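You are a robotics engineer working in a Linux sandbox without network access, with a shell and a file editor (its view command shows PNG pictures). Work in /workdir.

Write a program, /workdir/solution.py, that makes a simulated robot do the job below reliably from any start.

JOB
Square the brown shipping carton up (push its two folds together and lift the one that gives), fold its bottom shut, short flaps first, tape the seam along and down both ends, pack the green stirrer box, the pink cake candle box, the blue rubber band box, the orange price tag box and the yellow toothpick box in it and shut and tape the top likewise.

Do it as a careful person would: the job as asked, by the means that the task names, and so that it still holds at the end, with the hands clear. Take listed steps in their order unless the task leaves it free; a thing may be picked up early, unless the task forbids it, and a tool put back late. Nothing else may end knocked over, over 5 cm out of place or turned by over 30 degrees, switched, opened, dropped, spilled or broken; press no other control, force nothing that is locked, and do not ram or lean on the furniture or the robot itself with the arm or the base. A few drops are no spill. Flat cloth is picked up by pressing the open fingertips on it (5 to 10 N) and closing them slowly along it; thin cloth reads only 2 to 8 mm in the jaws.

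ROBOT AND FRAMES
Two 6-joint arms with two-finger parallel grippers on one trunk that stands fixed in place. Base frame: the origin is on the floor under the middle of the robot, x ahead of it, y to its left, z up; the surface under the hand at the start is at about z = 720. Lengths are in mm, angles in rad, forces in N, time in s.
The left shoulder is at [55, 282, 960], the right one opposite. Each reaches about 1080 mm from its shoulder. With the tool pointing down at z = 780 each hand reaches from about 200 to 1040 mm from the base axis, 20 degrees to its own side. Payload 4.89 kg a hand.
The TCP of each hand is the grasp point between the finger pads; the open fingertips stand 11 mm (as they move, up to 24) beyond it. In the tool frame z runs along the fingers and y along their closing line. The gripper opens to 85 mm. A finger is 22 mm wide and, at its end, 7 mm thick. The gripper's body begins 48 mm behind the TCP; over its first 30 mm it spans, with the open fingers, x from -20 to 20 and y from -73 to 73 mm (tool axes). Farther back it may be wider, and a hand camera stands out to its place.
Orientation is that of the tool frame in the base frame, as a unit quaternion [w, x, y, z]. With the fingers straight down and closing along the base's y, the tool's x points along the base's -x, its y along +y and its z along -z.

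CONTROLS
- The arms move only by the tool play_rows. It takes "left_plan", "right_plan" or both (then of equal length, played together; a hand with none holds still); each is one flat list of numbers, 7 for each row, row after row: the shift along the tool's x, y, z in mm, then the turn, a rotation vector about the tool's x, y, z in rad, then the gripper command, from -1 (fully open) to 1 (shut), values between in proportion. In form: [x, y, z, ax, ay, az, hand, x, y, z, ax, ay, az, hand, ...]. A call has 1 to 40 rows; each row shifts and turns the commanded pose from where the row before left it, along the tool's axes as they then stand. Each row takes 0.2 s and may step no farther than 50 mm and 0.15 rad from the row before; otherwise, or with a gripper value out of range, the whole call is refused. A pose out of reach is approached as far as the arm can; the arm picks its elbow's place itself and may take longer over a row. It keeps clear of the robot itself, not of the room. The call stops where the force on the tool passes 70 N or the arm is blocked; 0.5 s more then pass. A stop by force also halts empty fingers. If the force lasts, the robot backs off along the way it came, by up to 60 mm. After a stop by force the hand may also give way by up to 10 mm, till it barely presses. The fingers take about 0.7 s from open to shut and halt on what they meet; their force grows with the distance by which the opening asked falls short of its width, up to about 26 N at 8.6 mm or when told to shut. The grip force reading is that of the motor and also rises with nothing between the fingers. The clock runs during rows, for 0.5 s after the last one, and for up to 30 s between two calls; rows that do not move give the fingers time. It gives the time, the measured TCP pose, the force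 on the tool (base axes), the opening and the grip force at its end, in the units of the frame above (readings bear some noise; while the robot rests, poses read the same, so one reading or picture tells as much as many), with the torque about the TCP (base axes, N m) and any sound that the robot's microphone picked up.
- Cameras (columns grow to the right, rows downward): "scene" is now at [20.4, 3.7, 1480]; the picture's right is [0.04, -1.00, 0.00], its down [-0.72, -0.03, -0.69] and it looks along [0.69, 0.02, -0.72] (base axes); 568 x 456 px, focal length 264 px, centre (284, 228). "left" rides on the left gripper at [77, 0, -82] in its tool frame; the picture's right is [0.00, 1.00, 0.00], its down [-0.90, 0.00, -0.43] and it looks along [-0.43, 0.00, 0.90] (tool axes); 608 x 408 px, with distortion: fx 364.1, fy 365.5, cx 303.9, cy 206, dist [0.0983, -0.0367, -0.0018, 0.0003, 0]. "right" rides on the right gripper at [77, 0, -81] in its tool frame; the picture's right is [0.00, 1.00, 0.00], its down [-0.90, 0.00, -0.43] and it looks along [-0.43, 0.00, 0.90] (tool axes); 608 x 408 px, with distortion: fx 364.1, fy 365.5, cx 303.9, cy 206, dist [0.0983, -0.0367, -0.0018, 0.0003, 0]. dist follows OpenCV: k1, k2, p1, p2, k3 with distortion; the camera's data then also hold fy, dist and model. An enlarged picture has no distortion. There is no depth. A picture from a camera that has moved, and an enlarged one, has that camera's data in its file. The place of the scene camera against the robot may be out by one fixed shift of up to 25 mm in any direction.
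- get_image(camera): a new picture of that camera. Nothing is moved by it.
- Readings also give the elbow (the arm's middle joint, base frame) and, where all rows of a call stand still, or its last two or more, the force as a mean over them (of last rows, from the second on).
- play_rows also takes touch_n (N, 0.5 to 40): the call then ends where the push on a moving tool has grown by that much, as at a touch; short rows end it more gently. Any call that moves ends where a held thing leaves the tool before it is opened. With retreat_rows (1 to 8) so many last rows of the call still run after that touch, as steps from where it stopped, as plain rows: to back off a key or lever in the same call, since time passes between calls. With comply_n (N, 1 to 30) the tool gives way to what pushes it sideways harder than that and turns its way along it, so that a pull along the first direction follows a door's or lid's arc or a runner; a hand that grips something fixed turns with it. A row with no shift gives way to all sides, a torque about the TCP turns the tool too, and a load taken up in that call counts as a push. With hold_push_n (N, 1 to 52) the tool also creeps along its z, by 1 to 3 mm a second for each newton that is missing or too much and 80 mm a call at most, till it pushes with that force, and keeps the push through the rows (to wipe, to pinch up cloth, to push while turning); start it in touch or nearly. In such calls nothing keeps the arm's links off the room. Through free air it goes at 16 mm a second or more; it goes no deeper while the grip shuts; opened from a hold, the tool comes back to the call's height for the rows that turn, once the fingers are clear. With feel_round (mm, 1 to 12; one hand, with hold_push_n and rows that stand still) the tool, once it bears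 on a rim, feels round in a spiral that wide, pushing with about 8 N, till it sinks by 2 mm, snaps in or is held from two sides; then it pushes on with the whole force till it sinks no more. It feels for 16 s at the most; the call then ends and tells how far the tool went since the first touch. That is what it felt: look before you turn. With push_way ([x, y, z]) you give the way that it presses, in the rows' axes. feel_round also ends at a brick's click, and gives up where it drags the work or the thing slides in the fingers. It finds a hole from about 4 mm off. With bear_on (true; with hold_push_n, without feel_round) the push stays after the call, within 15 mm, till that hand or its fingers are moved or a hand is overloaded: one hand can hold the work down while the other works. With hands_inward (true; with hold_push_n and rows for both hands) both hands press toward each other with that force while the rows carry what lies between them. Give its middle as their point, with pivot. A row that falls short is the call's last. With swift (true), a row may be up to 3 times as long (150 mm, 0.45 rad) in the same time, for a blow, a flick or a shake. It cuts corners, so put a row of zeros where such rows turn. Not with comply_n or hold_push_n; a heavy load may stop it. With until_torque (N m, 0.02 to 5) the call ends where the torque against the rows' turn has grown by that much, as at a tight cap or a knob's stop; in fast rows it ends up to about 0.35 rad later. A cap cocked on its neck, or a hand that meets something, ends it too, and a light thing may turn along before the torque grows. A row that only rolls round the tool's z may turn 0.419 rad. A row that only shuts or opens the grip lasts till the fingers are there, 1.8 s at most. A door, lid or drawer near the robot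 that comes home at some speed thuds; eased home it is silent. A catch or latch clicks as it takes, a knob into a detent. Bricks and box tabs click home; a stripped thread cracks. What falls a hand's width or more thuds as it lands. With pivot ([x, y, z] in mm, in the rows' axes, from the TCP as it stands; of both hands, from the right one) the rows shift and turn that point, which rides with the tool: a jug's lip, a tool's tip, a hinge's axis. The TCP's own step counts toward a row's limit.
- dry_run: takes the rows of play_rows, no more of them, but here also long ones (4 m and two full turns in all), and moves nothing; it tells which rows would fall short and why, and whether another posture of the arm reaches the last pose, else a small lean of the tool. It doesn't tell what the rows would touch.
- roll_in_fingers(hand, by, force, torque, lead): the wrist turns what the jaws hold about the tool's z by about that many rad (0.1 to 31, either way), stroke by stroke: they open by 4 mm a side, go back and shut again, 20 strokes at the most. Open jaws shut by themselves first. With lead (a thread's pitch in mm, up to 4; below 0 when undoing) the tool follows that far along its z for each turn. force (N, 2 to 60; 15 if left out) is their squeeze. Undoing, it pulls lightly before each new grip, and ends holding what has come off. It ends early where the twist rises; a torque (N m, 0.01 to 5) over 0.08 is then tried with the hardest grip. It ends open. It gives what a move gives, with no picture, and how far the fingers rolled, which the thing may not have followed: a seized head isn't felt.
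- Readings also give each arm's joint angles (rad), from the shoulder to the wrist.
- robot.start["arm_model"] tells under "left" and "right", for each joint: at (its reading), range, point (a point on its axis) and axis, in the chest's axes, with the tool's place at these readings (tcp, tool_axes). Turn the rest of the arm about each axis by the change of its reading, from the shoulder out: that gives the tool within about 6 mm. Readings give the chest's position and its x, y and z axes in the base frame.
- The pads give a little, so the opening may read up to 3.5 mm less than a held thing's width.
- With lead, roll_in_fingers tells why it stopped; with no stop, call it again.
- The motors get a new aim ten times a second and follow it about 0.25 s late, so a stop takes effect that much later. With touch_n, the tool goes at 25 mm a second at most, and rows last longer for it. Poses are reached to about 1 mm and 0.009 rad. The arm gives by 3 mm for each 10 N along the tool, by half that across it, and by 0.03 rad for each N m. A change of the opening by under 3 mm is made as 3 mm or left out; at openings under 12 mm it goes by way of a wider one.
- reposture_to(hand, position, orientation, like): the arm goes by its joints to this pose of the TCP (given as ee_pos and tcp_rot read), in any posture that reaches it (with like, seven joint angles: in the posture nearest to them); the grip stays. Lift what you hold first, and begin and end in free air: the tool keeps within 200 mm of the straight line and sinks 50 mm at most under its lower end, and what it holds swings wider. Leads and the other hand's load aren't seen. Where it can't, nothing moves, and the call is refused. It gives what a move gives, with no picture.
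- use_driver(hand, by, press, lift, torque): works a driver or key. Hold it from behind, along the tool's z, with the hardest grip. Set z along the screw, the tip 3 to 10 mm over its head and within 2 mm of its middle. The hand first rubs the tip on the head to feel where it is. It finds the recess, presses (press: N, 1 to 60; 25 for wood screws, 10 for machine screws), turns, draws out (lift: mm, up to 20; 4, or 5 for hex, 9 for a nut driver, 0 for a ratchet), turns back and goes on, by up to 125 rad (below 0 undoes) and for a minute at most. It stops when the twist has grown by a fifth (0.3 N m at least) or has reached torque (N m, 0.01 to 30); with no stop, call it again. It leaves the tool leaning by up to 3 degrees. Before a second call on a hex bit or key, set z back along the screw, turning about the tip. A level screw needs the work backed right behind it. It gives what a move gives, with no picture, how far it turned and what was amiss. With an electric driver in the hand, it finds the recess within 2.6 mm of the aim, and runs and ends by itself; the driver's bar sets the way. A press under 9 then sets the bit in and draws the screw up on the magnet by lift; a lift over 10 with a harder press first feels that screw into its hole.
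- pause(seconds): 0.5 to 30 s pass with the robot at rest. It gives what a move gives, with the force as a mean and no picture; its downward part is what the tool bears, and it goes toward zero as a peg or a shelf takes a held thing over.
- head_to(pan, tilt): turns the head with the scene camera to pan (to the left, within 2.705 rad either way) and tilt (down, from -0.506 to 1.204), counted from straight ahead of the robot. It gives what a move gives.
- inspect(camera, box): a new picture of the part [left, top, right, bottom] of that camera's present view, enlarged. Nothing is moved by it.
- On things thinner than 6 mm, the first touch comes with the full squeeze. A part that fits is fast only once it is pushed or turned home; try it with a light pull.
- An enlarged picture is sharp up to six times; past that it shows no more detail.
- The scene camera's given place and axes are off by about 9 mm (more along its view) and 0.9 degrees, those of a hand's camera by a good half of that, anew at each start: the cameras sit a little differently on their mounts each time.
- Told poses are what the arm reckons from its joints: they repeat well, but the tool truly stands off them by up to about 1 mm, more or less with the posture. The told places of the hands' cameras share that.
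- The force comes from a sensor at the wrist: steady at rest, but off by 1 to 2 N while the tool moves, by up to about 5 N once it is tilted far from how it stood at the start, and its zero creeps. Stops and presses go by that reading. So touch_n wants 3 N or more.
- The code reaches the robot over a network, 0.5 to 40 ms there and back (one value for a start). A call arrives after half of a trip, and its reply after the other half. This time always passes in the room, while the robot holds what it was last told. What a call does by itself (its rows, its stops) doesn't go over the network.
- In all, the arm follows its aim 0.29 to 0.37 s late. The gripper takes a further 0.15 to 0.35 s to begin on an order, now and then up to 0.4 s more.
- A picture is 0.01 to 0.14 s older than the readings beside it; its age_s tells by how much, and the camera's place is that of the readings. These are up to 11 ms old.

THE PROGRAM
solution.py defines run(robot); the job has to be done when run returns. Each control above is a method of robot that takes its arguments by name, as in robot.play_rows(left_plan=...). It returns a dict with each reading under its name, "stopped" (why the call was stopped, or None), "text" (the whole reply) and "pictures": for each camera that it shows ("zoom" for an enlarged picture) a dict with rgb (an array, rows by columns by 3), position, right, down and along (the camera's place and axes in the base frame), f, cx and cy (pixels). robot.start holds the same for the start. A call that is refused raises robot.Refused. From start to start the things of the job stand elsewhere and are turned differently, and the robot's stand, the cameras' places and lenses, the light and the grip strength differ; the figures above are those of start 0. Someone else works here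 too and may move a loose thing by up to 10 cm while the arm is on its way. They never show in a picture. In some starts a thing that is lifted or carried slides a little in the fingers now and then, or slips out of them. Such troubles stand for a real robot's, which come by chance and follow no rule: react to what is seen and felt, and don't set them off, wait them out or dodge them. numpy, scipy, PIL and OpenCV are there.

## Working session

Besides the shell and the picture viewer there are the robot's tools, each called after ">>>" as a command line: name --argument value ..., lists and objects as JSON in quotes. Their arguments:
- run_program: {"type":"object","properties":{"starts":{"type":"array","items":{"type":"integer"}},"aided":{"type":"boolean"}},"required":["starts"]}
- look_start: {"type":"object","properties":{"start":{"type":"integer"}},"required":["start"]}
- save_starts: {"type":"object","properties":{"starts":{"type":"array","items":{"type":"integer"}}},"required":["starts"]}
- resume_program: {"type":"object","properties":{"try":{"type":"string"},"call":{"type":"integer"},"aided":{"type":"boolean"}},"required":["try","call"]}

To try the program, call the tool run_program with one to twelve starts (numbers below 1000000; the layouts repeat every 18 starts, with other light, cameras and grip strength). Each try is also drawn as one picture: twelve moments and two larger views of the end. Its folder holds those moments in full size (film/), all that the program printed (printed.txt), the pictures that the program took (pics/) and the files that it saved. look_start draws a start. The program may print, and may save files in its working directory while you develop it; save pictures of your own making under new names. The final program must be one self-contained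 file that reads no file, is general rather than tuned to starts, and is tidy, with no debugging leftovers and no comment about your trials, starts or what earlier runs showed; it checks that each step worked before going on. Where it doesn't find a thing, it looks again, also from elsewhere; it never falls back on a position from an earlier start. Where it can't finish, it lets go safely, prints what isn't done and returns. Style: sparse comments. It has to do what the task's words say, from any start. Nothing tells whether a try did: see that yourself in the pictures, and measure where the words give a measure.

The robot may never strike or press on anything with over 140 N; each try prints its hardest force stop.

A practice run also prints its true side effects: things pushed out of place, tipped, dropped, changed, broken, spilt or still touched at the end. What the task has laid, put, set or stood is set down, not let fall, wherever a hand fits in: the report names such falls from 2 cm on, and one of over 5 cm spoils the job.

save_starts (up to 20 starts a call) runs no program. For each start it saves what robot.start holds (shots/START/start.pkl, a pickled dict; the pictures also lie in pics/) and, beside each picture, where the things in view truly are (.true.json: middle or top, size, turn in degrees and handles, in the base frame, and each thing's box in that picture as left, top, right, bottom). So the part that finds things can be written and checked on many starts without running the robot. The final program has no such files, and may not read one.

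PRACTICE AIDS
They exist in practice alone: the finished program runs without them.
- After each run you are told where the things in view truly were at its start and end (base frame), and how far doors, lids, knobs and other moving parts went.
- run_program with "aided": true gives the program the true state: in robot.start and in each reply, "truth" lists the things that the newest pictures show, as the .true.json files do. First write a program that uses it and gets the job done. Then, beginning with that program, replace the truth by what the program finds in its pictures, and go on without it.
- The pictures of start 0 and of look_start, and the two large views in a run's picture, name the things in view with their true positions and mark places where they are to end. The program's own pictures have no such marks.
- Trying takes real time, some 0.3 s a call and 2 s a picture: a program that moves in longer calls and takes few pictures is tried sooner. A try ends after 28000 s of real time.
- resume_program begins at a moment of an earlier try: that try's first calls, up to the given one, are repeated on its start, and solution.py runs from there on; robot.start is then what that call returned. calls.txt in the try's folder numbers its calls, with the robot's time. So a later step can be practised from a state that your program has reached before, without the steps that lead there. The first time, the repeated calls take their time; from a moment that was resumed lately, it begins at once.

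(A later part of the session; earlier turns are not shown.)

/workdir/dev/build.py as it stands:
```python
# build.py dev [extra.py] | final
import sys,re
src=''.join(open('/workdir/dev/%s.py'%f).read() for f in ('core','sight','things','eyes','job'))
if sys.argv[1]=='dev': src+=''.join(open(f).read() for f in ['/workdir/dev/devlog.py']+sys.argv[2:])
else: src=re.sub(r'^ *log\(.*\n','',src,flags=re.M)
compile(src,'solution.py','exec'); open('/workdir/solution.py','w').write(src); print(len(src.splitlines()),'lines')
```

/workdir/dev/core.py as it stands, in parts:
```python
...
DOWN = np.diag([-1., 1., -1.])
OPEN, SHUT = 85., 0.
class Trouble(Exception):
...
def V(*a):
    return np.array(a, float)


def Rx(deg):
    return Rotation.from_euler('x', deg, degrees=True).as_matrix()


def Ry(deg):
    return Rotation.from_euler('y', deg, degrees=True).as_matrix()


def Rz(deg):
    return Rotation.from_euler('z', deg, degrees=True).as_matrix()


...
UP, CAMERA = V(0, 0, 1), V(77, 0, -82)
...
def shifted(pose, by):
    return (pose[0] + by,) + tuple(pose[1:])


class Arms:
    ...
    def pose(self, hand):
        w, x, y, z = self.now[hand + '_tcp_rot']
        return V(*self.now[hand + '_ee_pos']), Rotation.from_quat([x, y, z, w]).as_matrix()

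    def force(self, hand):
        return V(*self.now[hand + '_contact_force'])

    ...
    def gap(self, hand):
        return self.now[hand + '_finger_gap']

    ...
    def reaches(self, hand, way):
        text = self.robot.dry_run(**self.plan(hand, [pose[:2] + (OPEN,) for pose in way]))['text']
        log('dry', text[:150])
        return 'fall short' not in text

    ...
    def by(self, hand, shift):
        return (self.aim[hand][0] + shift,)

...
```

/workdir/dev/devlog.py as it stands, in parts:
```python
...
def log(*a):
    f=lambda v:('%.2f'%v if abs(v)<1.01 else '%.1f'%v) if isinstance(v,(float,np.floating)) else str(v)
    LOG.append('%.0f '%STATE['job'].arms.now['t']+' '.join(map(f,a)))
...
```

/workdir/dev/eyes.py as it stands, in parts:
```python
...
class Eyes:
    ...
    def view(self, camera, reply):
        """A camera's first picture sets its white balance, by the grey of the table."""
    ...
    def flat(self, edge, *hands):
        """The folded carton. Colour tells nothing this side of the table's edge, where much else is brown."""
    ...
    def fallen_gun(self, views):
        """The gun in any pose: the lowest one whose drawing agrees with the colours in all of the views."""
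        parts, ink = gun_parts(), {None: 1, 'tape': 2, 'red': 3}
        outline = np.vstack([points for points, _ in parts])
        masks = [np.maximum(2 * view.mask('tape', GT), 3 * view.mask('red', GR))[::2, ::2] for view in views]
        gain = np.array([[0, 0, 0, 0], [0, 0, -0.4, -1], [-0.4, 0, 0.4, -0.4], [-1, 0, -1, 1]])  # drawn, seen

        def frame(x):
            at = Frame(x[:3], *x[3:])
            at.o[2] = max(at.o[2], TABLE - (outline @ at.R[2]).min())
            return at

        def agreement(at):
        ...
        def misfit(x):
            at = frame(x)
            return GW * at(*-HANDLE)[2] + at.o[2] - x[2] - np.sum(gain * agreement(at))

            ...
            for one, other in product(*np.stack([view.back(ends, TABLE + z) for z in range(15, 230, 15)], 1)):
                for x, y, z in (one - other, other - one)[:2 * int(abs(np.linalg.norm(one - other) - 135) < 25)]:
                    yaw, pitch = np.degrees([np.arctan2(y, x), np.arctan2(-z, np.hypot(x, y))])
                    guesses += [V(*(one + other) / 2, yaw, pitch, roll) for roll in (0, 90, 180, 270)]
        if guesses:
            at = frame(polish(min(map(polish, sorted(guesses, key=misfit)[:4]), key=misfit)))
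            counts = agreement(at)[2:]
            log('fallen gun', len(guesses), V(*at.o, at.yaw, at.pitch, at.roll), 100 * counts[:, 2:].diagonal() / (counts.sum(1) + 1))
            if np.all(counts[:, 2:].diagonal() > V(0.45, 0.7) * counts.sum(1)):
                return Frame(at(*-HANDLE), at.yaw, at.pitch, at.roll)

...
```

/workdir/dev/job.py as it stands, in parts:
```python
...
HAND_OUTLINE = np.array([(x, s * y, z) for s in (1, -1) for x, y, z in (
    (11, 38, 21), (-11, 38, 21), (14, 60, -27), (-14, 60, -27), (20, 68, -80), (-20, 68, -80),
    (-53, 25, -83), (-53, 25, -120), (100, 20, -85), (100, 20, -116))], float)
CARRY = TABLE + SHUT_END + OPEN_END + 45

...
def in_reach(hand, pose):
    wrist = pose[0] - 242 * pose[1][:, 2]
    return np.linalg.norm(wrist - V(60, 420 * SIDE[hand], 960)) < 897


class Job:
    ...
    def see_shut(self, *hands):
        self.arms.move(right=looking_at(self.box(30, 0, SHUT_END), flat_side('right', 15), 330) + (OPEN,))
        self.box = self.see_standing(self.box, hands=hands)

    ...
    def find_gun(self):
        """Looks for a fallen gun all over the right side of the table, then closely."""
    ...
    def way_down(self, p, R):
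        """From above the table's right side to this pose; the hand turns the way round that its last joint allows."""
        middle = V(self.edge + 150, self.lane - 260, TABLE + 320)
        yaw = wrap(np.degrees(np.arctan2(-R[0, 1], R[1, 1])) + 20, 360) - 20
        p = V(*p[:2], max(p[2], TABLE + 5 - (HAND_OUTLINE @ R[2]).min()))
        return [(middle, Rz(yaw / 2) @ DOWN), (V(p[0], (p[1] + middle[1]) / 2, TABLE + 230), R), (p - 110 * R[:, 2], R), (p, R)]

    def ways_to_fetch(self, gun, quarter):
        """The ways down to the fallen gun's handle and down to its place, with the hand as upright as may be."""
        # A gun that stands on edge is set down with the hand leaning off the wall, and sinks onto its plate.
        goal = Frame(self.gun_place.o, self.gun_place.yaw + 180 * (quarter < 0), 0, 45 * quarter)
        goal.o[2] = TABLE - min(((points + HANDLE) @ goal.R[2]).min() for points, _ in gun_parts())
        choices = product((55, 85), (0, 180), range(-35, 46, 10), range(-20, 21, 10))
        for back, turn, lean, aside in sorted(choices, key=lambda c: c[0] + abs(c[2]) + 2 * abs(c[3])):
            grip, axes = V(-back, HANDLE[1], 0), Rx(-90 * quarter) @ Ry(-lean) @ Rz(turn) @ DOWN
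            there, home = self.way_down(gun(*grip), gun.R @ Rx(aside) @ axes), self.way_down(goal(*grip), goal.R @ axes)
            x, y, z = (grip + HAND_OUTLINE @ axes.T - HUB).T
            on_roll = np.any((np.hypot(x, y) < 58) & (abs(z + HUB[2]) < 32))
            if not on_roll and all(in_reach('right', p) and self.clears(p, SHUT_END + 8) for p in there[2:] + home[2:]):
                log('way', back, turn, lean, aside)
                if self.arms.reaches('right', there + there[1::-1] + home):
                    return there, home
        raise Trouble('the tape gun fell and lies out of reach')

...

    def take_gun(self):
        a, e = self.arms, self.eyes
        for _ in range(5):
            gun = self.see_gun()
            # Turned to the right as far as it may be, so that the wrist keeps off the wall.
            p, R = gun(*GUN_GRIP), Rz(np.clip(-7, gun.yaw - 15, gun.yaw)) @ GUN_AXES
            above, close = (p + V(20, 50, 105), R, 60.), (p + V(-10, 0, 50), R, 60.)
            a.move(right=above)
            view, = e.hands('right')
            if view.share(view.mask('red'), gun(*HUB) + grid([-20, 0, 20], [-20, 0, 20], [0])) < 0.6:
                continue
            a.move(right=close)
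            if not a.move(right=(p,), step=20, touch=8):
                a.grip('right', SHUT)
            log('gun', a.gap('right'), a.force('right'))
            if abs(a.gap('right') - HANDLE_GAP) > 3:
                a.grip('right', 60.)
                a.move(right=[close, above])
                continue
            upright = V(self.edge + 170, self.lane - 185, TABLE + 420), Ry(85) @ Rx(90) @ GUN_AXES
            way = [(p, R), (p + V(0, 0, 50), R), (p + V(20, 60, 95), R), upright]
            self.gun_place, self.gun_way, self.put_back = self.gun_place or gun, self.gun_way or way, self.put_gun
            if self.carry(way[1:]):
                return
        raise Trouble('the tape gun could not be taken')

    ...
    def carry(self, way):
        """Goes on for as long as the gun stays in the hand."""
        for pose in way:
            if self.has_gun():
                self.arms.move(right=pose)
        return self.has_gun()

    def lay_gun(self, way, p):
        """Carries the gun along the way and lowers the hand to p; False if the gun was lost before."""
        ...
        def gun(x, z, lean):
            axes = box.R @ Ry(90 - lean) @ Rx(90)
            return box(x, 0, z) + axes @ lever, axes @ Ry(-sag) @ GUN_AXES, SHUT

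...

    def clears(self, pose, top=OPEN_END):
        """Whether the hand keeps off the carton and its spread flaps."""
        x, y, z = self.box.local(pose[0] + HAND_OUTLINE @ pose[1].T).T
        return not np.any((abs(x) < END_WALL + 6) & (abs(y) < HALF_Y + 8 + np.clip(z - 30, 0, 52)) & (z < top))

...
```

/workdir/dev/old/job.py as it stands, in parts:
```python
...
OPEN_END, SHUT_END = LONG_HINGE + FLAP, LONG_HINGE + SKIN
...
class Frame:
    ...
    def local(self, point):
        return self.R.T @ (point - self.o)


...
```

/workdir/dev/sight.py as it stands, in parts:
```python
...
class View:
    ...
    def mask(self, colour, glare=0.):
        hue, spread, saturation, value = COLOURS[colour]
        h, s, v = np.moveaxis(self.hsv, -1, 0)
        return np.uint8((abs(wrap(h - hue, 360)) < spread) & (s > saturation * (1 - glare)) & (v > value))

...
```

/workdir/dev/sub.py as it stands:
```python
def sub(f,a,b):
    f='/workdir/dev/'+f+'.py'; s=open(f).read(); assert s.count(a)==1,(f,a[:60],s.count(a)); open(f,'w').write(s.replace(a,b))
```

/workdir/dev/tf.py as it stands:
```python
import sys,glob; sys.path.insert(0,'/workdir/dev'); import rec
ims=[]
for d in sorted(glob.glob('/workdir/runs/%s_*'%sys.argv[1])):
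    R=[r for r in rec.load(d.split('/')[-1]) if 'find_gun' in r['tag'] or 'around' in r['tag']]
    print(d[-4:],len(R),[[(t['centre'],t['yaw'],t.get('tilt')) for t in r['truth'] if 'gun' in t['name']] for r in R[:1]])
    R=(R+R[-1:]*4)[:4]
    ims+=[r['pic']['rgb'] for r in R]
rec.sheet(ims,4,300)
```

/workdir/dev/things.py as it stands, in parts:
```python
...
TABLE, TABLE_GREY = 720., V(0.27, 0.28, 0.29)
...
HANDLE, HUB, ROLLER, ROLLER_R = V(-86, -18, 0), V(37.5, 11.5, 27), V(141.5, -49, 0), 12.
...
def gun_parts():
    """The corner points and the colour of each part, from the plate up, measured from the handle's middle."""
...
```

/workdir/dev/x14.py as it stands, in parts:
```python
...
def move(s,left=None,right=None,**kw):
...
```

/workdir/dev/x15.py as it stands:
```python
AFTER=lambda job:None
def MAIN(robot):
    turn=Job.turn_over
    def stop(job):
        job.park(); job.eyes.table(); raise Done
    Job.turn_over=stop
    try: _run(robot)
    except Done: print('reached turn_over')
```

```bash
cd /workdir; cat > /tmp/ed.py <<'EOF'
exec(open('/workdir/dev/sub.py').read())
sub('eyes',"view.mask('tape', GT), 3 * view.mask('red', GR)","view.mask('tape', 0.45), 3 * view.mask('red', 0.45)")
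sub('eyes',"return GW * at(","return 20 * at(")
sub('eyes',"V(0.45, 0.7) * counts","V(0.5, 0.72) * counts")
s=open('/workdir/dev/job.py').read()
i=s.index("    def ways_to_fetch"); j=s.index("    def take_gun")
new='''    def ways_to_fetch(self, gun):
        """The ways down to the fallen gun's handle and down to its place, with the hand as upright as may be."""
        # Set down aslant, a gun sinks from its back onto its edge, or from there onto its plate. The hand leans off the wall.
        quarter = round(gun.roll / 90) % 4
        turn, roll = ((0, 0), (0, 45), (180, 255), (180, 315))[quarter]
        goal = Frame(self.gun_place.o, self.gun_place.yaw + turn, 0, roll)
        goal.o[2] = TABLE - min(((points + HANDLE) @ goal.R[2]).min() for points, _ in gun_parts())
        choices = product((55, 85), (0, 180), range(-45, 46, 10), range(-20, 21, 10))
        for back, turn, lean, aside in sorted(choices, key=lambda c: c[0] + abs(c[2] - gun.pitch) + 2 * abs(c[3])):
            grip, axes = V(-back, HANDLE[1], 0), Rx(-90 * quarter) @ Ry(-lean) @ Rz(turn) @ DOWN
            there, home = self.way_down(gun(*grip), gun.R @ Rx(aside) @ axes), self.way_down(goal(*grip), goal.R @ axes)
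            x, y, z = (grip + HAND_BULK @ axes.T - HUB * V(1, 1, 0)).T
            free = all(in_reach('right', pose) and self.clears(pose, SHUT_END + 8, HAND_BULK) for pose in there[2:] + home[2:])
            if free and np.all((np.hypot(x, y) > 56) | (abs(z) > 32)) and self.arms.reaches('right', there + there[1::-1] + home):
                log('way', quarter, back, turn, lean, aside)
                return there, home
        raise Trouble('the tape gun fell and lies out of reach')

    def fetch_gun(self):
        """Takes a fallen gun to its place, and turns it a quarter nearer to lying flat."""
        a = self.arms
        self.see_shut('right')
        there, home = self.ways_to_fetch(self.find_gun())
        a.move(right=[pose + (56.,) for pose in there[:-1]])
        a.move(right=there[-1], step=15, touch=5)
        if np.linalg.norm(a.aim['right'][0] - there[-1][0]) < 18:
            a.grip('right', SHUT)
        log('fetch', a.aim['right'][0] - there[-1][0], a.gap('right'), a.force('right'))
        if not 15 < a.gap('right') < 42:
            a.grip('right', 56.)
            a.move(right=there[-2::-1])
            return
        self.put_back = lay = lambda: self.lay_gun(home[:2] + [shifted(home[-1], 70 * UP)], home[-1][0])
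        self.carry([a.by('right', 50 * UP), there[1], there[0]])
        a.move(right=home[-2::-1] if lay() else a.by('right', 60 * UP))

'''
open('/workdir/dev/job.py','w').write(s[:i]+new+s[j:])
sub('job','''CARRY = TABLE''','''HAND_BULK = (HAND_OUTLINE[:, None] + HAND_OUTLINE).reshape(-1, 3) / 2
CARRY = TABLE''')
sub('job',"def clears(self, pose, top=OPEN_END):","def clears(self, pose, top=OPEN_END, hand=HAND_OUTLINE):")
sub('job',"self.box.local(pose[0] + HAND_OUTLINE @ pose[1].T).T","self.box.local(pose[0] + hand @ pose[1].T).T")
EOF
python3 /tmp/ed.py; python3 dev/build.py dev dev/x14.py dev/x15.py
```

```text
1771 lines
```

>>> run_program --starts '[8003,8004,8008,8009,8011,8010]' --aided true

```text
start 8003: the program ran to its end; ended at 202 s after 135 calls; force stops 0; side effects: tape gun on the floor; toothpicks on the floor; picture: runs/074_start8003/film.png
truly, at the start (base frame, mm): green stirrer box middle [672.0, 233.0, 747.0], turned -99.0 degrees; brown shipping carton inside top [735.0, 2.0, 793.0], turned -90.0 degrees; pink cake candle box middle [756.0, 223.0, 745.0], turned -93.0 degrees; blue rubber band box middle [810.0, -313.0, 749.0], turned -100.0 degrees; orange price tag box middle [861.0, 296.0, 744.0], turned -93.0 degrees; yellow toothpick box middle [721.0, -302.0, 747.0], turned -94.0 degrees; short goods board middle [768.0, -308.0, 726.0], turned -97.0 degrees; brown shipping carton right bottom flap middle [698.0, -173.0, 724.0], turned to -0.0 degrees (shut 90.0, open 0.0); brown shipping carton right wall middle [780.0, -173.0, 724.0], turned to 2.0 degrees (shut 90.0, open 0.0); brown shipping carton back bottom flap middle [694.0, -138.0, 731.0], turned to 0.0 degrees (shut 90.0, open 0.0); brown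 shipping carton back wall middle [780.0, -138.0, 731.0], turned to 178.0 degrees (shut 90.0, open 0.0); brown shipping carton right top flap middle [862.0, -173.0, 724.0], turned to -0.0 degrees (shut 90.0, open 0.0); red tape gun middle [808.0, -478.0, 749.0], turned 11.0 degrees; brown shipping carton back top flap middle [866.0, -138.0, 731.0], turned to 0.0 degrees (shut 90.0, open 0.0); lid front flap middle [431.0, 642.0, 644.0], turned to 16.5 degrees (shut 74.0, open 0.0); lid front flap middle [432.0, 640.0, 639.0], turned to 9.6 degrees (shut 74.0, open 0.0)
truly, at the end (base frame, mm): brown shipping carton middle [710.0, 16.0, 841.0], turned 179.0 degrees; green stirrer box middle [672.0, 233.0, 747.0], turned -99.0 degrees; brown shipping carton inside top [708.0, -55.0, 886.0], turned 179.0 degrees; pink cake candle box middle [756.0, 223.0, 745.0], turned -93.0 degrees; blue rubber band box middle [820.0, -320.0, 749.0], turned -109.0 degrees; orange price tag box middle [861.0, 296.0, 744.0], turned -93.0 degrees; yellow toothpick box middle [434.0, -238.0, 15.0], turned -11.0 degrees; brown shipping carton right bottom flap middle [634.0, -55.0, 889.0], turned to 88.5 degrees (shut 90.0, open 0.0); brown shipping carton back bottom flap middle [702.0, -99.0, 914.0], turned to 52.3 degrees (shut 90.0, open 0.0); brown shipping carton front bottom flap middle [709.0, -12.0, 914.0], turned to 52.4 degrees (shut 90.0, open 0.0); brown shipping carton right wall middle [599.0, -53.0, 841.0], turned to 87.7 degrees (shut 90.0, open 0.0); brown shipping carton left bottom flap middle [777.0, -56.0, 889.0], turned to 88.5 degrees (shut 90.0, open 0.0); brown shipping carton back wall middle [702.0, -127.0, 841.0], turned to 92.3 degrees (shut 90.0, open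 0.0); brown shipping carton left wall middle [812.0, -58.0, 841.0], turned to 87.7 degrees (shut 90.0, open 0.0); brown shipping carton right top flap middle [599.0, -53.0, 759.0], turned to 0.2 degrees (shut 90.0, open 0.0); brown shipping carton back top flap middle [702.0, -127.0, 755.0], turned to 0.9 degrees (shut 90.0, open 0.0)
truly, parts that move: brown shipping carton right bottom flap turns from 90 (shut) to 0 (open) degrees: -0 at the start, -0 to 92.4 on the way, 88.5 at the end; brown shipping carton right wall turns from 90 (shut) to 0 (open) degrees: 2 at the start, 2 to 135 on the way, 87.7 at the end; brown shipping carton back bottom flap turns from 90 (shut) to 0 (open) degrees: 0 at the start, 0 to 90.4 on the way, 52.3 at the end; brown shipping carton back wall turns from 90 (shut) to 0 (open) degrees: 178 at the start, 45 to 178 on the way, 92.3 at the end; brown shipping carton right top flap turns from 90 (shut) to 0 (open) degrees: -0 at the start, -0 to 0.2 on the way, 0.2 at the end; brown shipping carton back top flap turns from 90 (shut) to 0 (open) degrees: 0 at the start, 0 to 2.8 on the way, 0.9 at the end; lid front flap turns from 74 (shut) to 0 (open) degrees: 16.5 at the start, 16.5 to 16.5 on the way, 16.5 at the end; lid front flap turns from 74 (shut) to 0 (open) degrees: 9.6 at the start, 9.6 to 9.6 on the way, 9.6 at the end
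dropped A 9 15 161.3
Stopped: the tape gun fell and was not found again. Not done: tape the bottom, lay the tape gun aside, turn it over, pack the goods, shut the top, tape the top, put the tape gun back.

start 8004: the program ran to its end; ended at 263 s after 184 calls; force stops 0; side effects: none; picture: runs/074_start8004/film.png
truly, at the start (base frame, mm): brown shipping carton middle [795.0, 8.0, 722.0], turned -72.0 degrees; green stirrer box middle [708.0, 220.0, 747.0], turned 69.0 degrees; brown shipping carton inside top [752.0, -5.0, 793.0], turned -72.0 degrees; pink cake candle box middle [810.0, 222.0, 745.0], turned -86.0 degrees; blue rubber band box middle [845.0, -316.0, 749.0], turned -91.0 degrees; orange price tag box middle [898.0, 199.0, 746.0], turned 126.0 degrees; yellow toothpick box middle [755.0, -320.0, 747.0], turned -85.0 degrees; brown shipping carton back bottom flap middle [755.0, -151.0, 731.0], turned to 0.0 degrees (shut 90.0, open 0.0); brown shipping carton right bottom flap middle [769.0, -184.0, 724.0], turned to -0.0 degrees (shut 90.0, open 0.0); short goods board middle [803.0, -318.0, 726.0], turned -88.0 degrees; long goods board middle [850.0, 222.0, 730.0], turned -90.0 degrees; brown shipping carton left bottom flap middle [706.0, 17.0, 728.0], turned to 0.0 degrees (shut 90.0, open 0.0); brown shipping carton left wall middle [784.0, 42.0, 728.0], turned to 2.0 degrees (shut 90.0, open 0.0); brown shipping carton back wall middle [837.0, -125.0, 731.0], turned to 178.0 degrees (shut 90.0, open 0.0); brown shipping carton front bottom flap middle [713.0, -18.0, 722.0], turned to 0.0 degrees (shut 90.0, open 0.0); brown shipping carton left top flap middle [863.0, 67.0, 728.0], turned to 0.0 degrees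 (shut 90.0, open 0.0)
truly, at the end (base frame, mm): brown shipping carton middle [753.0, 14.0, 841.0], turned -180.0 degrees; green stirrer box middle [708.0, 220.0, 747.0], turned 69.0 degrees; brown shipping carton inside top [753.0, -58.0, 886.0], turned -180.0 degrees; pink cake candle box middle [810.0, 222.0, 745.0], turned -86.0 degrees; blue rubber band box middle [845.0, -316.0, 749.0], turned -91.0 degrees; orange price tag box middle [898.0, 199.0, 746.0], turned 126.0 degrees; yellow toothpick box middle [755.0, -320.0, 747.0], turned -85.0 degrees; brown shipping carton front bottom flap middle [753.0, -22.0, 892.0], turned to 90.3 degrees (shut 90.0, open 0.0); brown shipping carton left bottom flap middle [821.0, -56.0, 888.0], turned to 90.0 degrees (shut 90.0, open 0.0); brown shipping carton right bottom flap middle [678.0, -60.0, 888.0], turned to 90.0 degrees (shut 90.0, open 0.0); brown shipping carton back bottom flap middle [747.0, -94.0, 892.0], turned to 90.2 degrees (shut 90.0, open 0.0); brown shipping carton right wall middle [643.0, -58.0, 841.0], turned to 87.2 degrees (shut 90.0, open 0.0); brown shipping carton left wall middle [856.0, -57.0, 841.0], turned to 87.2 degrees (shut 90.0, open 0.0); brown shipping carton back wall middle [747.0, -129.0, 841.0], turned to 92.8 degrees (shut 90.0, open 0.0); brown shipping carton front top flap middle [753.0, 13.0, 755.0], turned to 1.8 degrees (shut 90.0, open 0.0); long goods board middle [850.0, 222.0, 730.0], turned -90.0 degrees
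truly, parts that move: brown shipping carton back bottom flap turns from 90 (shut) to 0 (open) degrees: 0 at the start, 0 to 90.4 on the way, 90.2 at the end; brown shipping carton right bottom flap turns from 90 (shut) to 0 (open) degrees: -0 at the start, -0 to 90.9 on the way, 90 at the end; brown shipping carton left bottom flap turns from 90 (shut) to 0 (open) degrees: 0 at the start, 0 to 91.1 on the way, 90 at the end; brown shipping carton left wall turns from 90 (shut) to 0 (open) degrees: 2 at the start, 2 to 135 on the way, 87.2 at the end; brown shipping carton back wall turns from 90 (shut) to 0 (open) degrees: 178 at the start, 45 to 178 on the way, 92.8 at the end; brown shipping carton front bottom flap turns from 90 (shut) to 0 (open) degrees: 0 at the start, 0 to 90.3 on the way, 90.3 at the end; brown shipping carton left top flap turns from 90 (shut) to 0 (open) degrees: 0 at the start, 0 to 0 on the way, 0 at the end; brown shipping carton front top flap turns from 90 (shut) to 0 (open) degrees: 0 at the start, 0 to 2.2 on the way, 1.8 at the end
dropped C 4 6 226.8
Stopped: the tape gun fell and lies out of reach. Not done: lay the tape gun aside, turn it over, pack the goods, shut the top, tape the top, put the tape gun back.

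start 8008: the program ran to its end; ended at 281 s after 182 calls; force stops 0; side effects: none; picture: runs/074_start8008/film.png
truly, at the start (base frame, mm): brown shipping carton middle [793.0, -46.0, 722.0], turned -89.0 degrees; green stirrer box middle [662.0, 178.0, 747.0], turned -94.0 degrees; brown shipping carton inside top [749.0, -47.0, 793.0], turned -89.0 degrees; pink cake candle box middle [747.0, 176.0, 745.0], turned -88.0 degrees; blue rubber band box middle [764.0, -378.0, 749.0], turned -95.0 degrees; orange price tag box middle [829.0, 174.0, 746.0], turned -95.0 degrees; yellow toothpick box middle [674.0, -376.0, 747.0], turned -89.0 degrees; long goods board middle [787.0, 175.0, 730.0], turned -92.0 degrees; brown shipping carton back bottom flap middle [709.0, -188.0, 731.0], turned to 0.0 degrees (shut 90.0, open 0.0); rubber ball middle [912.0, 171.0, 754.0], turned -92.0 degrees; brown shipping carton front bottom flap middle [707.0, -48.0, 722.0], turned to 0.0 degrees (shut 90.0, open 0.0); brown shipping carton left bottom flap middle [710.0, -13.0, 728.0], turned to 0.0 degrees (shut 90.0, open 0.0); short goods board middle [722.0, -377.0, 726.0], turned -92.0 degrees; brown shipping carton back wall middle [796.0, -186.0, 731.0], turned to 178.0 degrees (shut 90.0, open 0.0)
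truly, at the end (base frame, mm): brown shipping carton middle [710.0, -26.0, 841.0], turned -177.0 degrees; green stirrer box middle [662.0, 178.0, 747.0], turned -94.0 degrees; brown shipping carton inside top [714.0, -97.0, 886.0], turned -177.0 degrees; pink cake candle box middle [747.0, 176.0, 745.0], turned -88.0 degrees; blue rubber band box middle [764.0, -378.0, 749.0], turned -95.0 degrees; orange price tag box middle [829.0, 174.0, 746.0], turned -95.0 degrees; shipping carton leaflet middle [1085.0, -178.0, 853.0], turned -105.0 degrees; brown shipping carton front bottom flap middle [712.0, -61.0, 892.0], turned to 90.3 degrees (shut 90.0, open 0.0); brown shipping carton left wall middle [818.0, -92.0, 841.0], turned to 87.2 degrees (shut 90.0, open 0.0); brown shipping carton left bottom flap middle [782.0, -92.0, 888.0], turned to 90.0 degrees (shut 90.0, open 0.0); red tape gun middle [950.0, -135.0, 747.0], turned -112.0 degrees; brown shipping carton right bottom flap middle [640.0, -103.0, 888.0], turned to 90.0 degrees (shut 90.0, open 0.0); brown shipping carton back bottom flap middle [710.0, -134.0, 892.0], turned to 90.3 degrees (shut 90.0, open 0.0); brown shipping carton left top flap middle [818.0, -92.0, 759.0], turned to 0.0 degrees (shut 90.0, open 0.0); brown shipping carton right wall middle [605.0, -104.0, 841.0], turned to 87.2 degrees (shut 90.0, open 0.0); brown shipping carton front top flap middle [711.0, -26.0, 755.0], turned to 0.7 degrees (shut 90.0, open 0.0)
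truly, parts that move: brown shipping carton back bottom flap turns from 90 (shut) to 0 (open) degrees: 0 at the start, 0 to 90.4 on the way, 90.3 at the end; brown shipping carton front bottom flap turns from 90 (shut) to 0 (open) degrees: 0 at the start, 0 to 90.3 on the way, 90.3 at the end; brown shipping carton left bottom flap turns from 90 (shut) to 0 (open) degrees: 0 at the start, 0 to 92.9 on the way, 90 at the end; brown shipping carton back wall turns from 90 (shut) to 0 (open) degrees: 178 at the start, 45 to 178 on the way, 92.8 at the end; brown shipping carton right bottom flap turns from 90 (shut) to 0 (open) degrees: -0 at the start, -0 to 91.6 on the way, 90 at the end; brown shipping carton left wall turns from 90 (shut) to 0 (open) degrees: 2 at the start, 2 to 135 on the way, 87.2 at the end; brown shipping carton right wall turns from 90 (shut) to 0 (open) degrees: 2 at the start, 2 to 135 on the way, 87.2 at the end; brown shipping carton back top flap turns from 90 (shut) to 0 (open) degrees: 0 at the start, 0 to 3 on the way, 1.2 at the end
dropped C 3 6 227.9
Stopped: stopped in row 2 (right hand): the arm was blocked (forearm on something outside); the commanded pose is now the measured one. Not done: lay the tape gun aside, turn it over, pack the goods, shut the top, tape the top, put the tape gun back.

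start 8009: the program ran to its end; ended at 293 s after 184 calls; force stops 0; side effects: none; picture: runs/074_start8009/film.png
truly, at the start (base frame, mm): brown shipping carton middle [769.0, -8.0, 722.0], turned -84.0 degrees; green stirrer box middle [673.0, 216.0, 747.0], turned -90.0 degrees; brown shipping carton inside top [725.0, -12.0, 793.0], turned -84.0 degrees; pink cake candle box middle [758.0, 218.0, 745.0], turned -84.0 degrees; blue rubber band box middle [805.0, -317.0, 749.0], turned -92.0 degrees; orange price tag box middle [840.0, 221.0, 746.0], turned -91.0 degrees; yellow toothpick box middle [715.0, -319.0, 747.0], turned -86.0 degrees; long goods board middle [798.0, 220.0, 730.0], turned -88.0 degrees; short goods board middle [763.0, -318.0, 726.0], turned -89.0 degrees; brown shipping carton back bottom flap middle [698.0, -156.0, 731.0], turned to 0.0 degrees (shut 90.0, open 0.0); rubber ball middle [923.0, 224.0, 754.0], turned -88.0 degrees; brown shipping carton back wall middle [784.0, -147.0, 731.0], turned to 178.0 degrees (shut 90.0, open 0.0); brown shipping carton left bottom flap middle [683.0, 19.0, 728.0], turned to 0.0 degrees (shut 90.0, open 0.0); brown shipping carton left wall middle [765.0, 27.0, 728.0], turned to 2.0 degrees (shut 90.0, open 0.0); red tape gun middle [808.0, -483.0, 749.0], turned 11.0 degrees; brown shipping carton front bottom flap middle [683.0, -17.0, 722.0], turned to 0.0 degrees (shut 90.0, open 0.0)
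truly, at the end (base frame, mm): brown shipping carton middle [693.0, 41.0, 841.0], turned -170.0 degrees; green stirrer box middle [673.0, 216.0, 747.0], turned -90.0 degrees; brown shipping carton inside top [705.0, -30.0, 886.0], turned -170.0 degrees; pink cake candle box middle [758.0, 218.0, 745.0], turned -84.0 degrees; blue rubber band box middle [799.0, -342.0, 749.0], turned -79.0 degrees; orange price tag box middle [840.0, 221.0, 746.0], turned -91.0 degrees; yellow toothpick box middle [715.0, -341.0, 747.0], turned -99.0 degrees; brown shipping carton front bottom flap middle [699.0, 6.0, 892.0], turned to 90.3 degrees (shut 90.0, open 0.0); brown shipping carton left bottom flap middle [772.0, -17.0, 888.0], turned to 90.0 degrees (shut 90.0, open 0.0); brown shipping carton back wall middle [711.0, -102.0, 841.0], turned to 92.8 degrees (shut 90.0, open 0.0); brown shipping carton right bottom flap middle [632.0, -44.0, 888.0], turned to 90.0 degrees (shut 90.0, open 0.0); brown shipping carton back bottom flap middle [705.0, -67.0, 892.0], turned to 90.2 degrees (shut 90.0, open 0.0); brown shipping carton front top flap middle [693.0, 40.0, 755.0], turned to 1.5 degrees (shut 90.0, open 0.0); brown shipping carton left wall middle [807.0, -12.0, 841.0], turned to 87.2 degrees (shut 90.0, open 0.0); short goods board middle [763.0, -318.0, 726.0], turned -89.0 degrees; long goods board middle [798.0, 220.0, 730.0], turned -88.0 degrees
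truly, parts that move: brown shipping carton back bottom flap turns from 90 (shut) to 0 (open) degrees: 0 at the start, 0 to 90.4 on the way, 90.2 at the end; brown shipping carton back wall turns from 90 (shut) to 0 (open) degrees: 178 at the start, 45 to 178 on the way, 92.8 at the end; brown shipping carton left bottom flap turns from 90 (shut) to 0 (open) degrees: 0 at the start, 0 to 94.1 on the way, 90 at the end; brown shipping carton left wall turns from 90 (shut) to 0 (open) degrees: 2 at the start, 2 to 135 on the way, 87.2 at the end; brown shipping carton front bottom flap turns from 90 (shut) to 0 (open) degrees: 0 at the start, 0 to 90.3 on the way, 90.3 at the end; brown shipping carton right bottom flap turns from 90 (shut) to 0 (open) degrees: -0 at the start, -0 to 92 on the way, 90 at the end; brown shipping carton left top flap turns from 90 (shut) to 0 (open) degrees: 0 at the start, 0 to 0 on the way, 0 at the end; brown shipping carton right wall turns from 90 (shut) to 0 (open) degrees: 2 at the start, 2 to 135 on the way, 87.2 at the end
dropped D 0 15 218.9
reached turn_over

start 8011: the program ran to its end; ended at 303 s after 189 calls; force stops 0; side effects: toothpicks on the floor; picture: runs/074_start8011/film.png
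truly, at the start (base frame, mm): brown shipping carton middle [808.0, -48.0, 722.0], turned -91.0 degrees; green stirrer box middle [722.0, 189.0, 747.0], turned -95.0 degrees; brown shipping carton inside top [764.0, -47.0, 793.0], turned -91.0 degrees; pink cake candle box middle [807.0, 184.0, 745.0], turned -89.0 degrees; blue rubber band box middle [836.0, -373.0, 749.0], turned -100.0 degrees; orange price tag box middle [950.0, 115.0, 746.0], turned 2.0 degrees; yellow toothpick box middle [747.0, -362.0, 747.0], turned -94.0 degrees; brown shipping carton right bottom flap middle [723.0, -222.0, 724.0], turned to -0.0 degrees (shut 90.0, open 0.0); short goods board middle [795.0, -368.0, 726.0], turned -97.0 degrees; brown shipping carton back bottom flap middle [719.0, -186.0, 731.0], turned to 0.0 degrees (shut 90.0, open 0.0); brown shipping carton back wall middle [806.0, -188.0, 731.0], turned to 178.0 degrees (shut 90.0, open 0.0); brown shipping carton back top flap middle [892.0, -190.0, 731.0], turned to 0.0 degrees (shut 90.0, open 0.0); red tape gun middle [843.0, -517.0, 749.0], turned 3.0 degrees; brown shipping carton left bottom flap middle [727.0, -11.0, 728.0], turned to 0.0 degrees (shut 90.0, open 0.0); brown shipping carton front bottom flap middle [722.0, -47.0, 722.0], turned to 0.0 degrees (shut 90.0, open 0.0); brown shipping carton left wall middle [809.0, -13.0, 728.0], turned to 2.0 degrees (shut 90.0, open 0.0)
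truly, at the end (base frame, mm): brown shipping carton middle [754.0, -31.0, 841.0], turned 179.0 degrees; green stirrer box middle [722.0, 189.0, 747.0], turned -95.0 degrees; brown shipping carton inside top [753.0, -103.0, 886.0], turned 179.0 degrees; pink cake candle box middle [807.0, 184.0, 745.0], turned -89.0 degrees; blue rubber band box middle [687.0, -348.0, 745.0], turned -48.0 degrees; orange price tag box middle [950.0, 115.0, 746.0], turned 2.0 degrees; yellow toothpick box middle [394.0, -479.0, 21.0], turned 87.0 degrees; brown shipping carton back wall middle [745.0, -174.0, 841.0], turned to 92.8 degrees (shut 90.0, open 0.0); brown shipping carton back bottom flap middle [746.0, -139.0, 892.0], turned to 90.2 degrees (shut 90.0, open 0.0); brown shipping carton front bottom flap middle [753.0, -67.0, 892.0], turned to 90.3 degrees (shut 90.0, open 0.0); short goods board middle [794.0, -368.0, 726.0], turned -97.0 degrees; brown shipping carton right bottom flap middle [678.0, -103.0, 888.0], turned to 90.0 degrees (shut 90.0, open 0.0); brown shipping carton left bottom flap middle [821.0, -102.0, 888.0], turned to 90.0 degrees (shut 90.0, open 0.0); brown shipping carton back top flap middle [745.0, -174.0, 755.0], turned to 0.5 degrees (shut 90.0, open 0.0); long goods board middle [846.0, 181.0, 730.0], turned -93.0 degrees; brown shipping carton front top flap middle [754.0, -32.0, 755.0], turned to 1.9 degrees (shut 90.0, open 0.0)
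truly, parts that move: brown shipping carton right bottom flap turns from 90 (shut) to 0 (open) degrees: -0 at the start, -0 to 90.8 on the way, 90 at the end; brown shipping carton back bottom flap turns from 90 (shut) to 0 (open) degrees: 0 at the start, 0 to 90.4 on the way, 90.2 at the end; brown shipping carton back wall turns from 90 (shut) to 0 (open) degrees: 178 at the start, 45 to 178 on the way, 92.8 at the end; brown shipping carton back top flap turns from 90 (shut) to 0 (open) degrees: 0 at the start, 0 to 2.7 on the way, 0.5 at the end; brown shipping carton left bottom flap turns from 90 (shut) to 0 (open) degrees: 0 at the start, 0 to 92.7 on the way, 90 at the end; brown shipping carton front bottom flap turns from 90 (shut) to 0 (open) degrees: 0 at the start, 0 to 90.3 on the way, 90.3 at the end; brown shipping carton left wall turns from 90 (shut) to 0 (open) degrees: 2 at the start, 2 to 135 on the way, 87.2 at the end; brown shipping carton left top flap turns from 90 (shut) to 0 (open) degrees: 0 at the start, 0 to 0 on the way, 0 at the end
dropped D 7 15 236.6
reached turn_over

start 8010: the program ran to its end; ended at 342 s after 213 calls; force stops 0; side effects: none; picture: runs/074_start8010/film.png
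truly, at the start (base frame, mm): brown shipping carton middle [739.0, 10.0, 722.0], turned -96.0 degrees; green stirrer box middle [625.0, 222.0, 747.0], turned -92.0 degrees; brown shipping carton inside top [695.0, 14.0, 793.0], turned -96.0 degrees; pink cake candle box middle [710.0, 222.0, 745.0], turned -86.0 degrees; blue rubber band box middle [755.0, -306.0, 749.0], turned -96.0 degrees; orange price tag box middle [792.0, 222.0, 746.0], turned -93.0 degrees; yellow toothpick box middle [665.0, -302.0, 747.0], turned -90.0 degrees; long goods board middle [750.0, 222.0, 730.0], turned -90.0 degrees; short goods board middle [713.0, -304.0, 726.0], turned -93.0 degrees; brown shipping carton right bottom flap middle [640.0, -156.0, 724.0], turned to -0.0 degrees (shut 90.0, open 0.0); brown shipping carton back bottom flap middle [640.0, -121.0, 731.0], turned to 0.0 degrees (shut 90.0, open 0.0); brown shipping carton right wall middle [722.0, -165.0, 724.0], turned to 2.0 degrees (shut 90.0, open 0.0); rubber ball middle [875.0, 222.0, 754.0], turned -90.0 degrees; brown shipping carton back wall middle [726.0, -129.0, 731.0], turned to 178.0 degrees (shut 90.0, open 0.0); brown shipping carton right top flap middle [804.0, -172.0, 724.0], turned to -0.0 degrees (shut 90.0, open 0.0); brown shipping carton left bottom flap middle [661.0, 53.0, 728.0], turned to 0.0 degrees (shut 90.0, open 0.0)
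truly, at the end (base frame, mm): brown shipping carton middle [697.0, 21.0, 841.0], turned 179.0 degrees; green stirrer box middle [625.0, 222.0, 747.0], turned -92.0 degrees; brown shipping carton inside top [696.0, -50.0, 886.0], turned 179.0 degrees; pink cake candle box middle [710.0, 222.0, 745.0], turned -86.0 degrees; blue rubber band box middle [666.0, -283.0, 749.0], turned -73.0 degrees; orange price tag box middle [792.0, 222.0, 746.0], turned -93.0 degrees; yellow toothpick box middle [617.0, -307.0, 746.0], turned -75.0 degrees; brown shipping carton back wall middle [688.0, -122.0, 841.0], turned to 92.8 degrees (shut 90.0, open 0.0); brown shipping carton front bottom flap middle [696.0, -14.0, 892.0], turned to 90.3 degrees (shut 90.0, open 0.0); brown shipping carton back bottom flap middle [689.0, -86.0, 892.0], turned to 90.2 degrees (shut 90.0, open 0.0); brown shipping carton right bottom flap middle [621.0, -51.0, 888.0], turned to 90.0 degrees (shut 90.0, open 0.0); short goods board middle [713.0, -304.0, 726.0], turned -93.0 degrees; brown shipping carton right wall middle [586.0, -49.0, 841.0], turned to 87.2 degrees (shut 90.0, open 0.0); long goods board middle [750.0, 222.0, 730.0], turned -90.0 degrees; brown shipping carton left bottom flap middle [764.0, -50.0, 888.0], turned to 90.0 degrees (shut 90.0, open 0.0); brown shipping carton back top flap middle [688.0, -122.0, 755.0], turned to 0.2 degrees (shut 90.0, open 0.0)
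truly, parts that move: brown shipping carton right bottom flap turns from 90 (shut) to 0 (open) degrees: -0 at the start, -0 to 92.1 on the way, 90 at the end; brown shipping carton back bottom flap turns from 90 (shut) to 0 (open) degrees: 0 at the start, 0 to 90.4 on the way, 90.2 at the end; brown shipping carton right wall turns from 90 (shut) to 0 (open) degrees: 2 at the start, 2 to 134.6 on the way, 87.2 at the end; brown shipping carton back wall turns from 90 (shut) to 0 (open) degrees: 178 at the start, 45.4 to 178 on the way, 92.8 at the end; brown shipping carton right top flap turns from 90 (shut) to 0 (open) degrees: -0 at the start, -0 to -0 on the way, 0 at the end; brown shipping carton left bottom flap turns from 90 (shut) to 0 (open) degrees: 0 at the start, 0 to 92.2 on the way, 90 at the end; brown shipping carton left wall turns from 90 (shut) to 0 (open) degrees: 2 at the start, 2 to 134.6 on the way, 87.2 at the end; brown shipping carton front bottom flap turns from 90 (shut) to 0 (open) degrees: 0 at the start, 0 to 90.3 on the way, 90.3 at the end
dropped A 6 15 168.9
reached turn_over
```

```bash
cd /workdir; for d in runs/074_*; do echo "== $d"; sed -n '/DROPPED/,$p' $d/log.txt | grep -v 'every row\|^ \|Traceback\|^$\| tape \| roll \| carton ' | cut -c1-150 | sed 's/stopped in row//; s/the force on the tool changed.*\[.right.\]/touch/' | head -24; done; sed -n '/Traceback/,$p' runs/074_start8008/log.txt | head; tail -12 runs/074_start8008/log.txt | cut -c1-200; python3 dev/tf.py 074
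```

```text
== runs/074_start8003
161 DROPPED A 9 15
179 fallen gun 328 [917.1 276.5 740.6 105.8  -3.2 178.7] [ 0.  29.1]
t):
200 STOP  5 (left hand): the held thing left the tool; the comman ['left'] [-0.1  0.4 -0.1] [-0.2  0.  -0.6]
== runs/074_start8004
227 DROPPED C 4 6
250 fallen gun 1448 [1023.1 -184.8  739.7  -79.8   -3.6  177.6] [95.5 88.5]
258 fallen gun 1016 [1022.8 -184.4  740.1  -81.    -3.3  173.3] [94.1 88.1]
== runs/074_start8008
228 DROPPED C 3 6
251 fallen gun 1120 [1001.5  -62.2  739.9 -111.3   -3.9  178.6] [96.3 88.9]
260 fallen gun 1592 [1000.7  -61.5  740.3 -111.6   -3.2  177.8] [95.5 89.7]
260 way 2 85 0 -25 20
273 STOP  8 (right hand): the arm was blocked (forearm on somethi ['right'] [ 0.6  0.3 -0.4] [-0.8  0.6 -0.6]
276 STOP  2 (right hand): the arm was blocked (forearm on somethi ['right'] [ 0.1 -0.3 -0.1] [-0.4  0.6 -0.8]
last):
<run_path>.Trouble:  2 (right hand): the arm was blocked (forearm on something outside); the commanded pose is now the measured one
== runs/074_start8009
219 DROPPED D 0 15
236 fallen gun 2208 [ 873.9  -90.2  748.2 -160.8   -0.    -1.5] [85.6 88.7]
245 fallen gun 1856 [ 873.6  -91.7  747.2 -161.3   -1.4   -1.8] [73.7 90.7]
245 way 0 85 0 -5 -20
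261 fetch [0. 0. 0.] 22.0 [ 0.1 -0.4  6.2]
279 STOP  24 (right hand): touch [0.1 1.4 0.4] [3.3 0.6 2.8]
279 gun down [-1.6  2.4  3.3] [3.3 0.6 2.8]
281 STOP  2 (right hand): the arm was blocked; the commanded pose ['right'] [0.3 1.2 0.3] [ 0.1 -0.2 -0.1]
290 gun at [ 806.2 -489.2  749. ] 9.3
== runs/074_start8010
169 DROPPED A 6 15
186 fallen gun 2448 [ 750.5 -193.3  754.2  -78.     1.1    3.9] [66.8 90.2]
196 fallen gun 1984 [ 751.7 -191.9  754.5  -77.9    0.8    5.6] [76.3 93. ]
196 way 0 55 180 5 0
209 fetch [0. 0. 0.] 23.5 [-1.7 -0.9  3.2]
228 STOP  23 (right hand): touch [0.4 0.2 7.6] [ 0.4 -0.1 -2.8]
228 gun down [-2.4  0.8  7.2] [ 0.4 -0.1 -2.8]
230 STOP  4 (right hand): touch [1.1 0.4 6.6] [-0.5 -0.6 -4.1]
230 gun down [-2.2  0.7  3.9] [-0.5 -0.6 -4.1]
239 gun at [ 756.6 -483.8  749. ] 8.4
248 gun 22.1 [ 1.6 -2.6  2.5]
256 roller 0.00 -2.0 0.94
256 sag (np.float64(1.1966046794983805), array([-191.5,   31. ,   -0. ]))
308 STOP  3 (left hand): the held thing left the tool; the comman ['left'] [1.  0.7 0.7] [ 0.6  0.2 -1.1]
331 STOP  10 (right hand): touch [1.8 0.  0.5] [ 2.1 -1.9 -0.3]
331 gun down [ 0.6 -0.1  3.3] [ 2.1 -1.9 -0.3]
339 gun at [ 762.  -495.4  749. ] -7.5
== runs/074_start8011
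237 DROPPED D 7 15
254 fallen gun 2536 [ 810.7 -269.5  751.5  -59.9    0.5    3.8] [75.5 93. ]
265 fallen gun 2112 [ 809.6 -268.7  757.4  -59.3    1.6    6.1] [81.5 93.4]
265 way 0 55 0 5 0
279 fetch [0. 0. 0.] 23.1 [-0.3 -1.8  0.8]
293 STOP  26 (right hand): touch [-1.7  0.2 -0.9] [ 0.7 -0.3 -1.9]
293 gun down [ 0.3 -0.8 -0.6] [ 0.7 -0.3 -1.9]
300 gun at [ 843.2 -520.7  749. ] 2.0
  File "solution.py", line 1209, in see_gun
    self.fetch_gun()
    ~~~~~~~~~~~~~~^^
  File "solution.py", line 1269, in fetch_gun
    a.move(right=there[-1], step=15, touch=5)
    ~~~~~~^^^^^^^^^^^^^^^^^^^^^^^^^^^^^^^^^^^
  File "solution.py", line 1745, in move
    return _move(s,left,right,**kw)
  File "solution.py", line 173, in move
    raise Trouble(why)
<run_path>.Trouble: stopped in row 2 (right hand): the arm was blocked (forearm on something outside); the commanded pose is now the measured one

8003 6 [[]]
8004 4 [[]]
8008 4 [[]]
8009 4 [[]]
8010 4 [[]]
8011 4 [[]]
```

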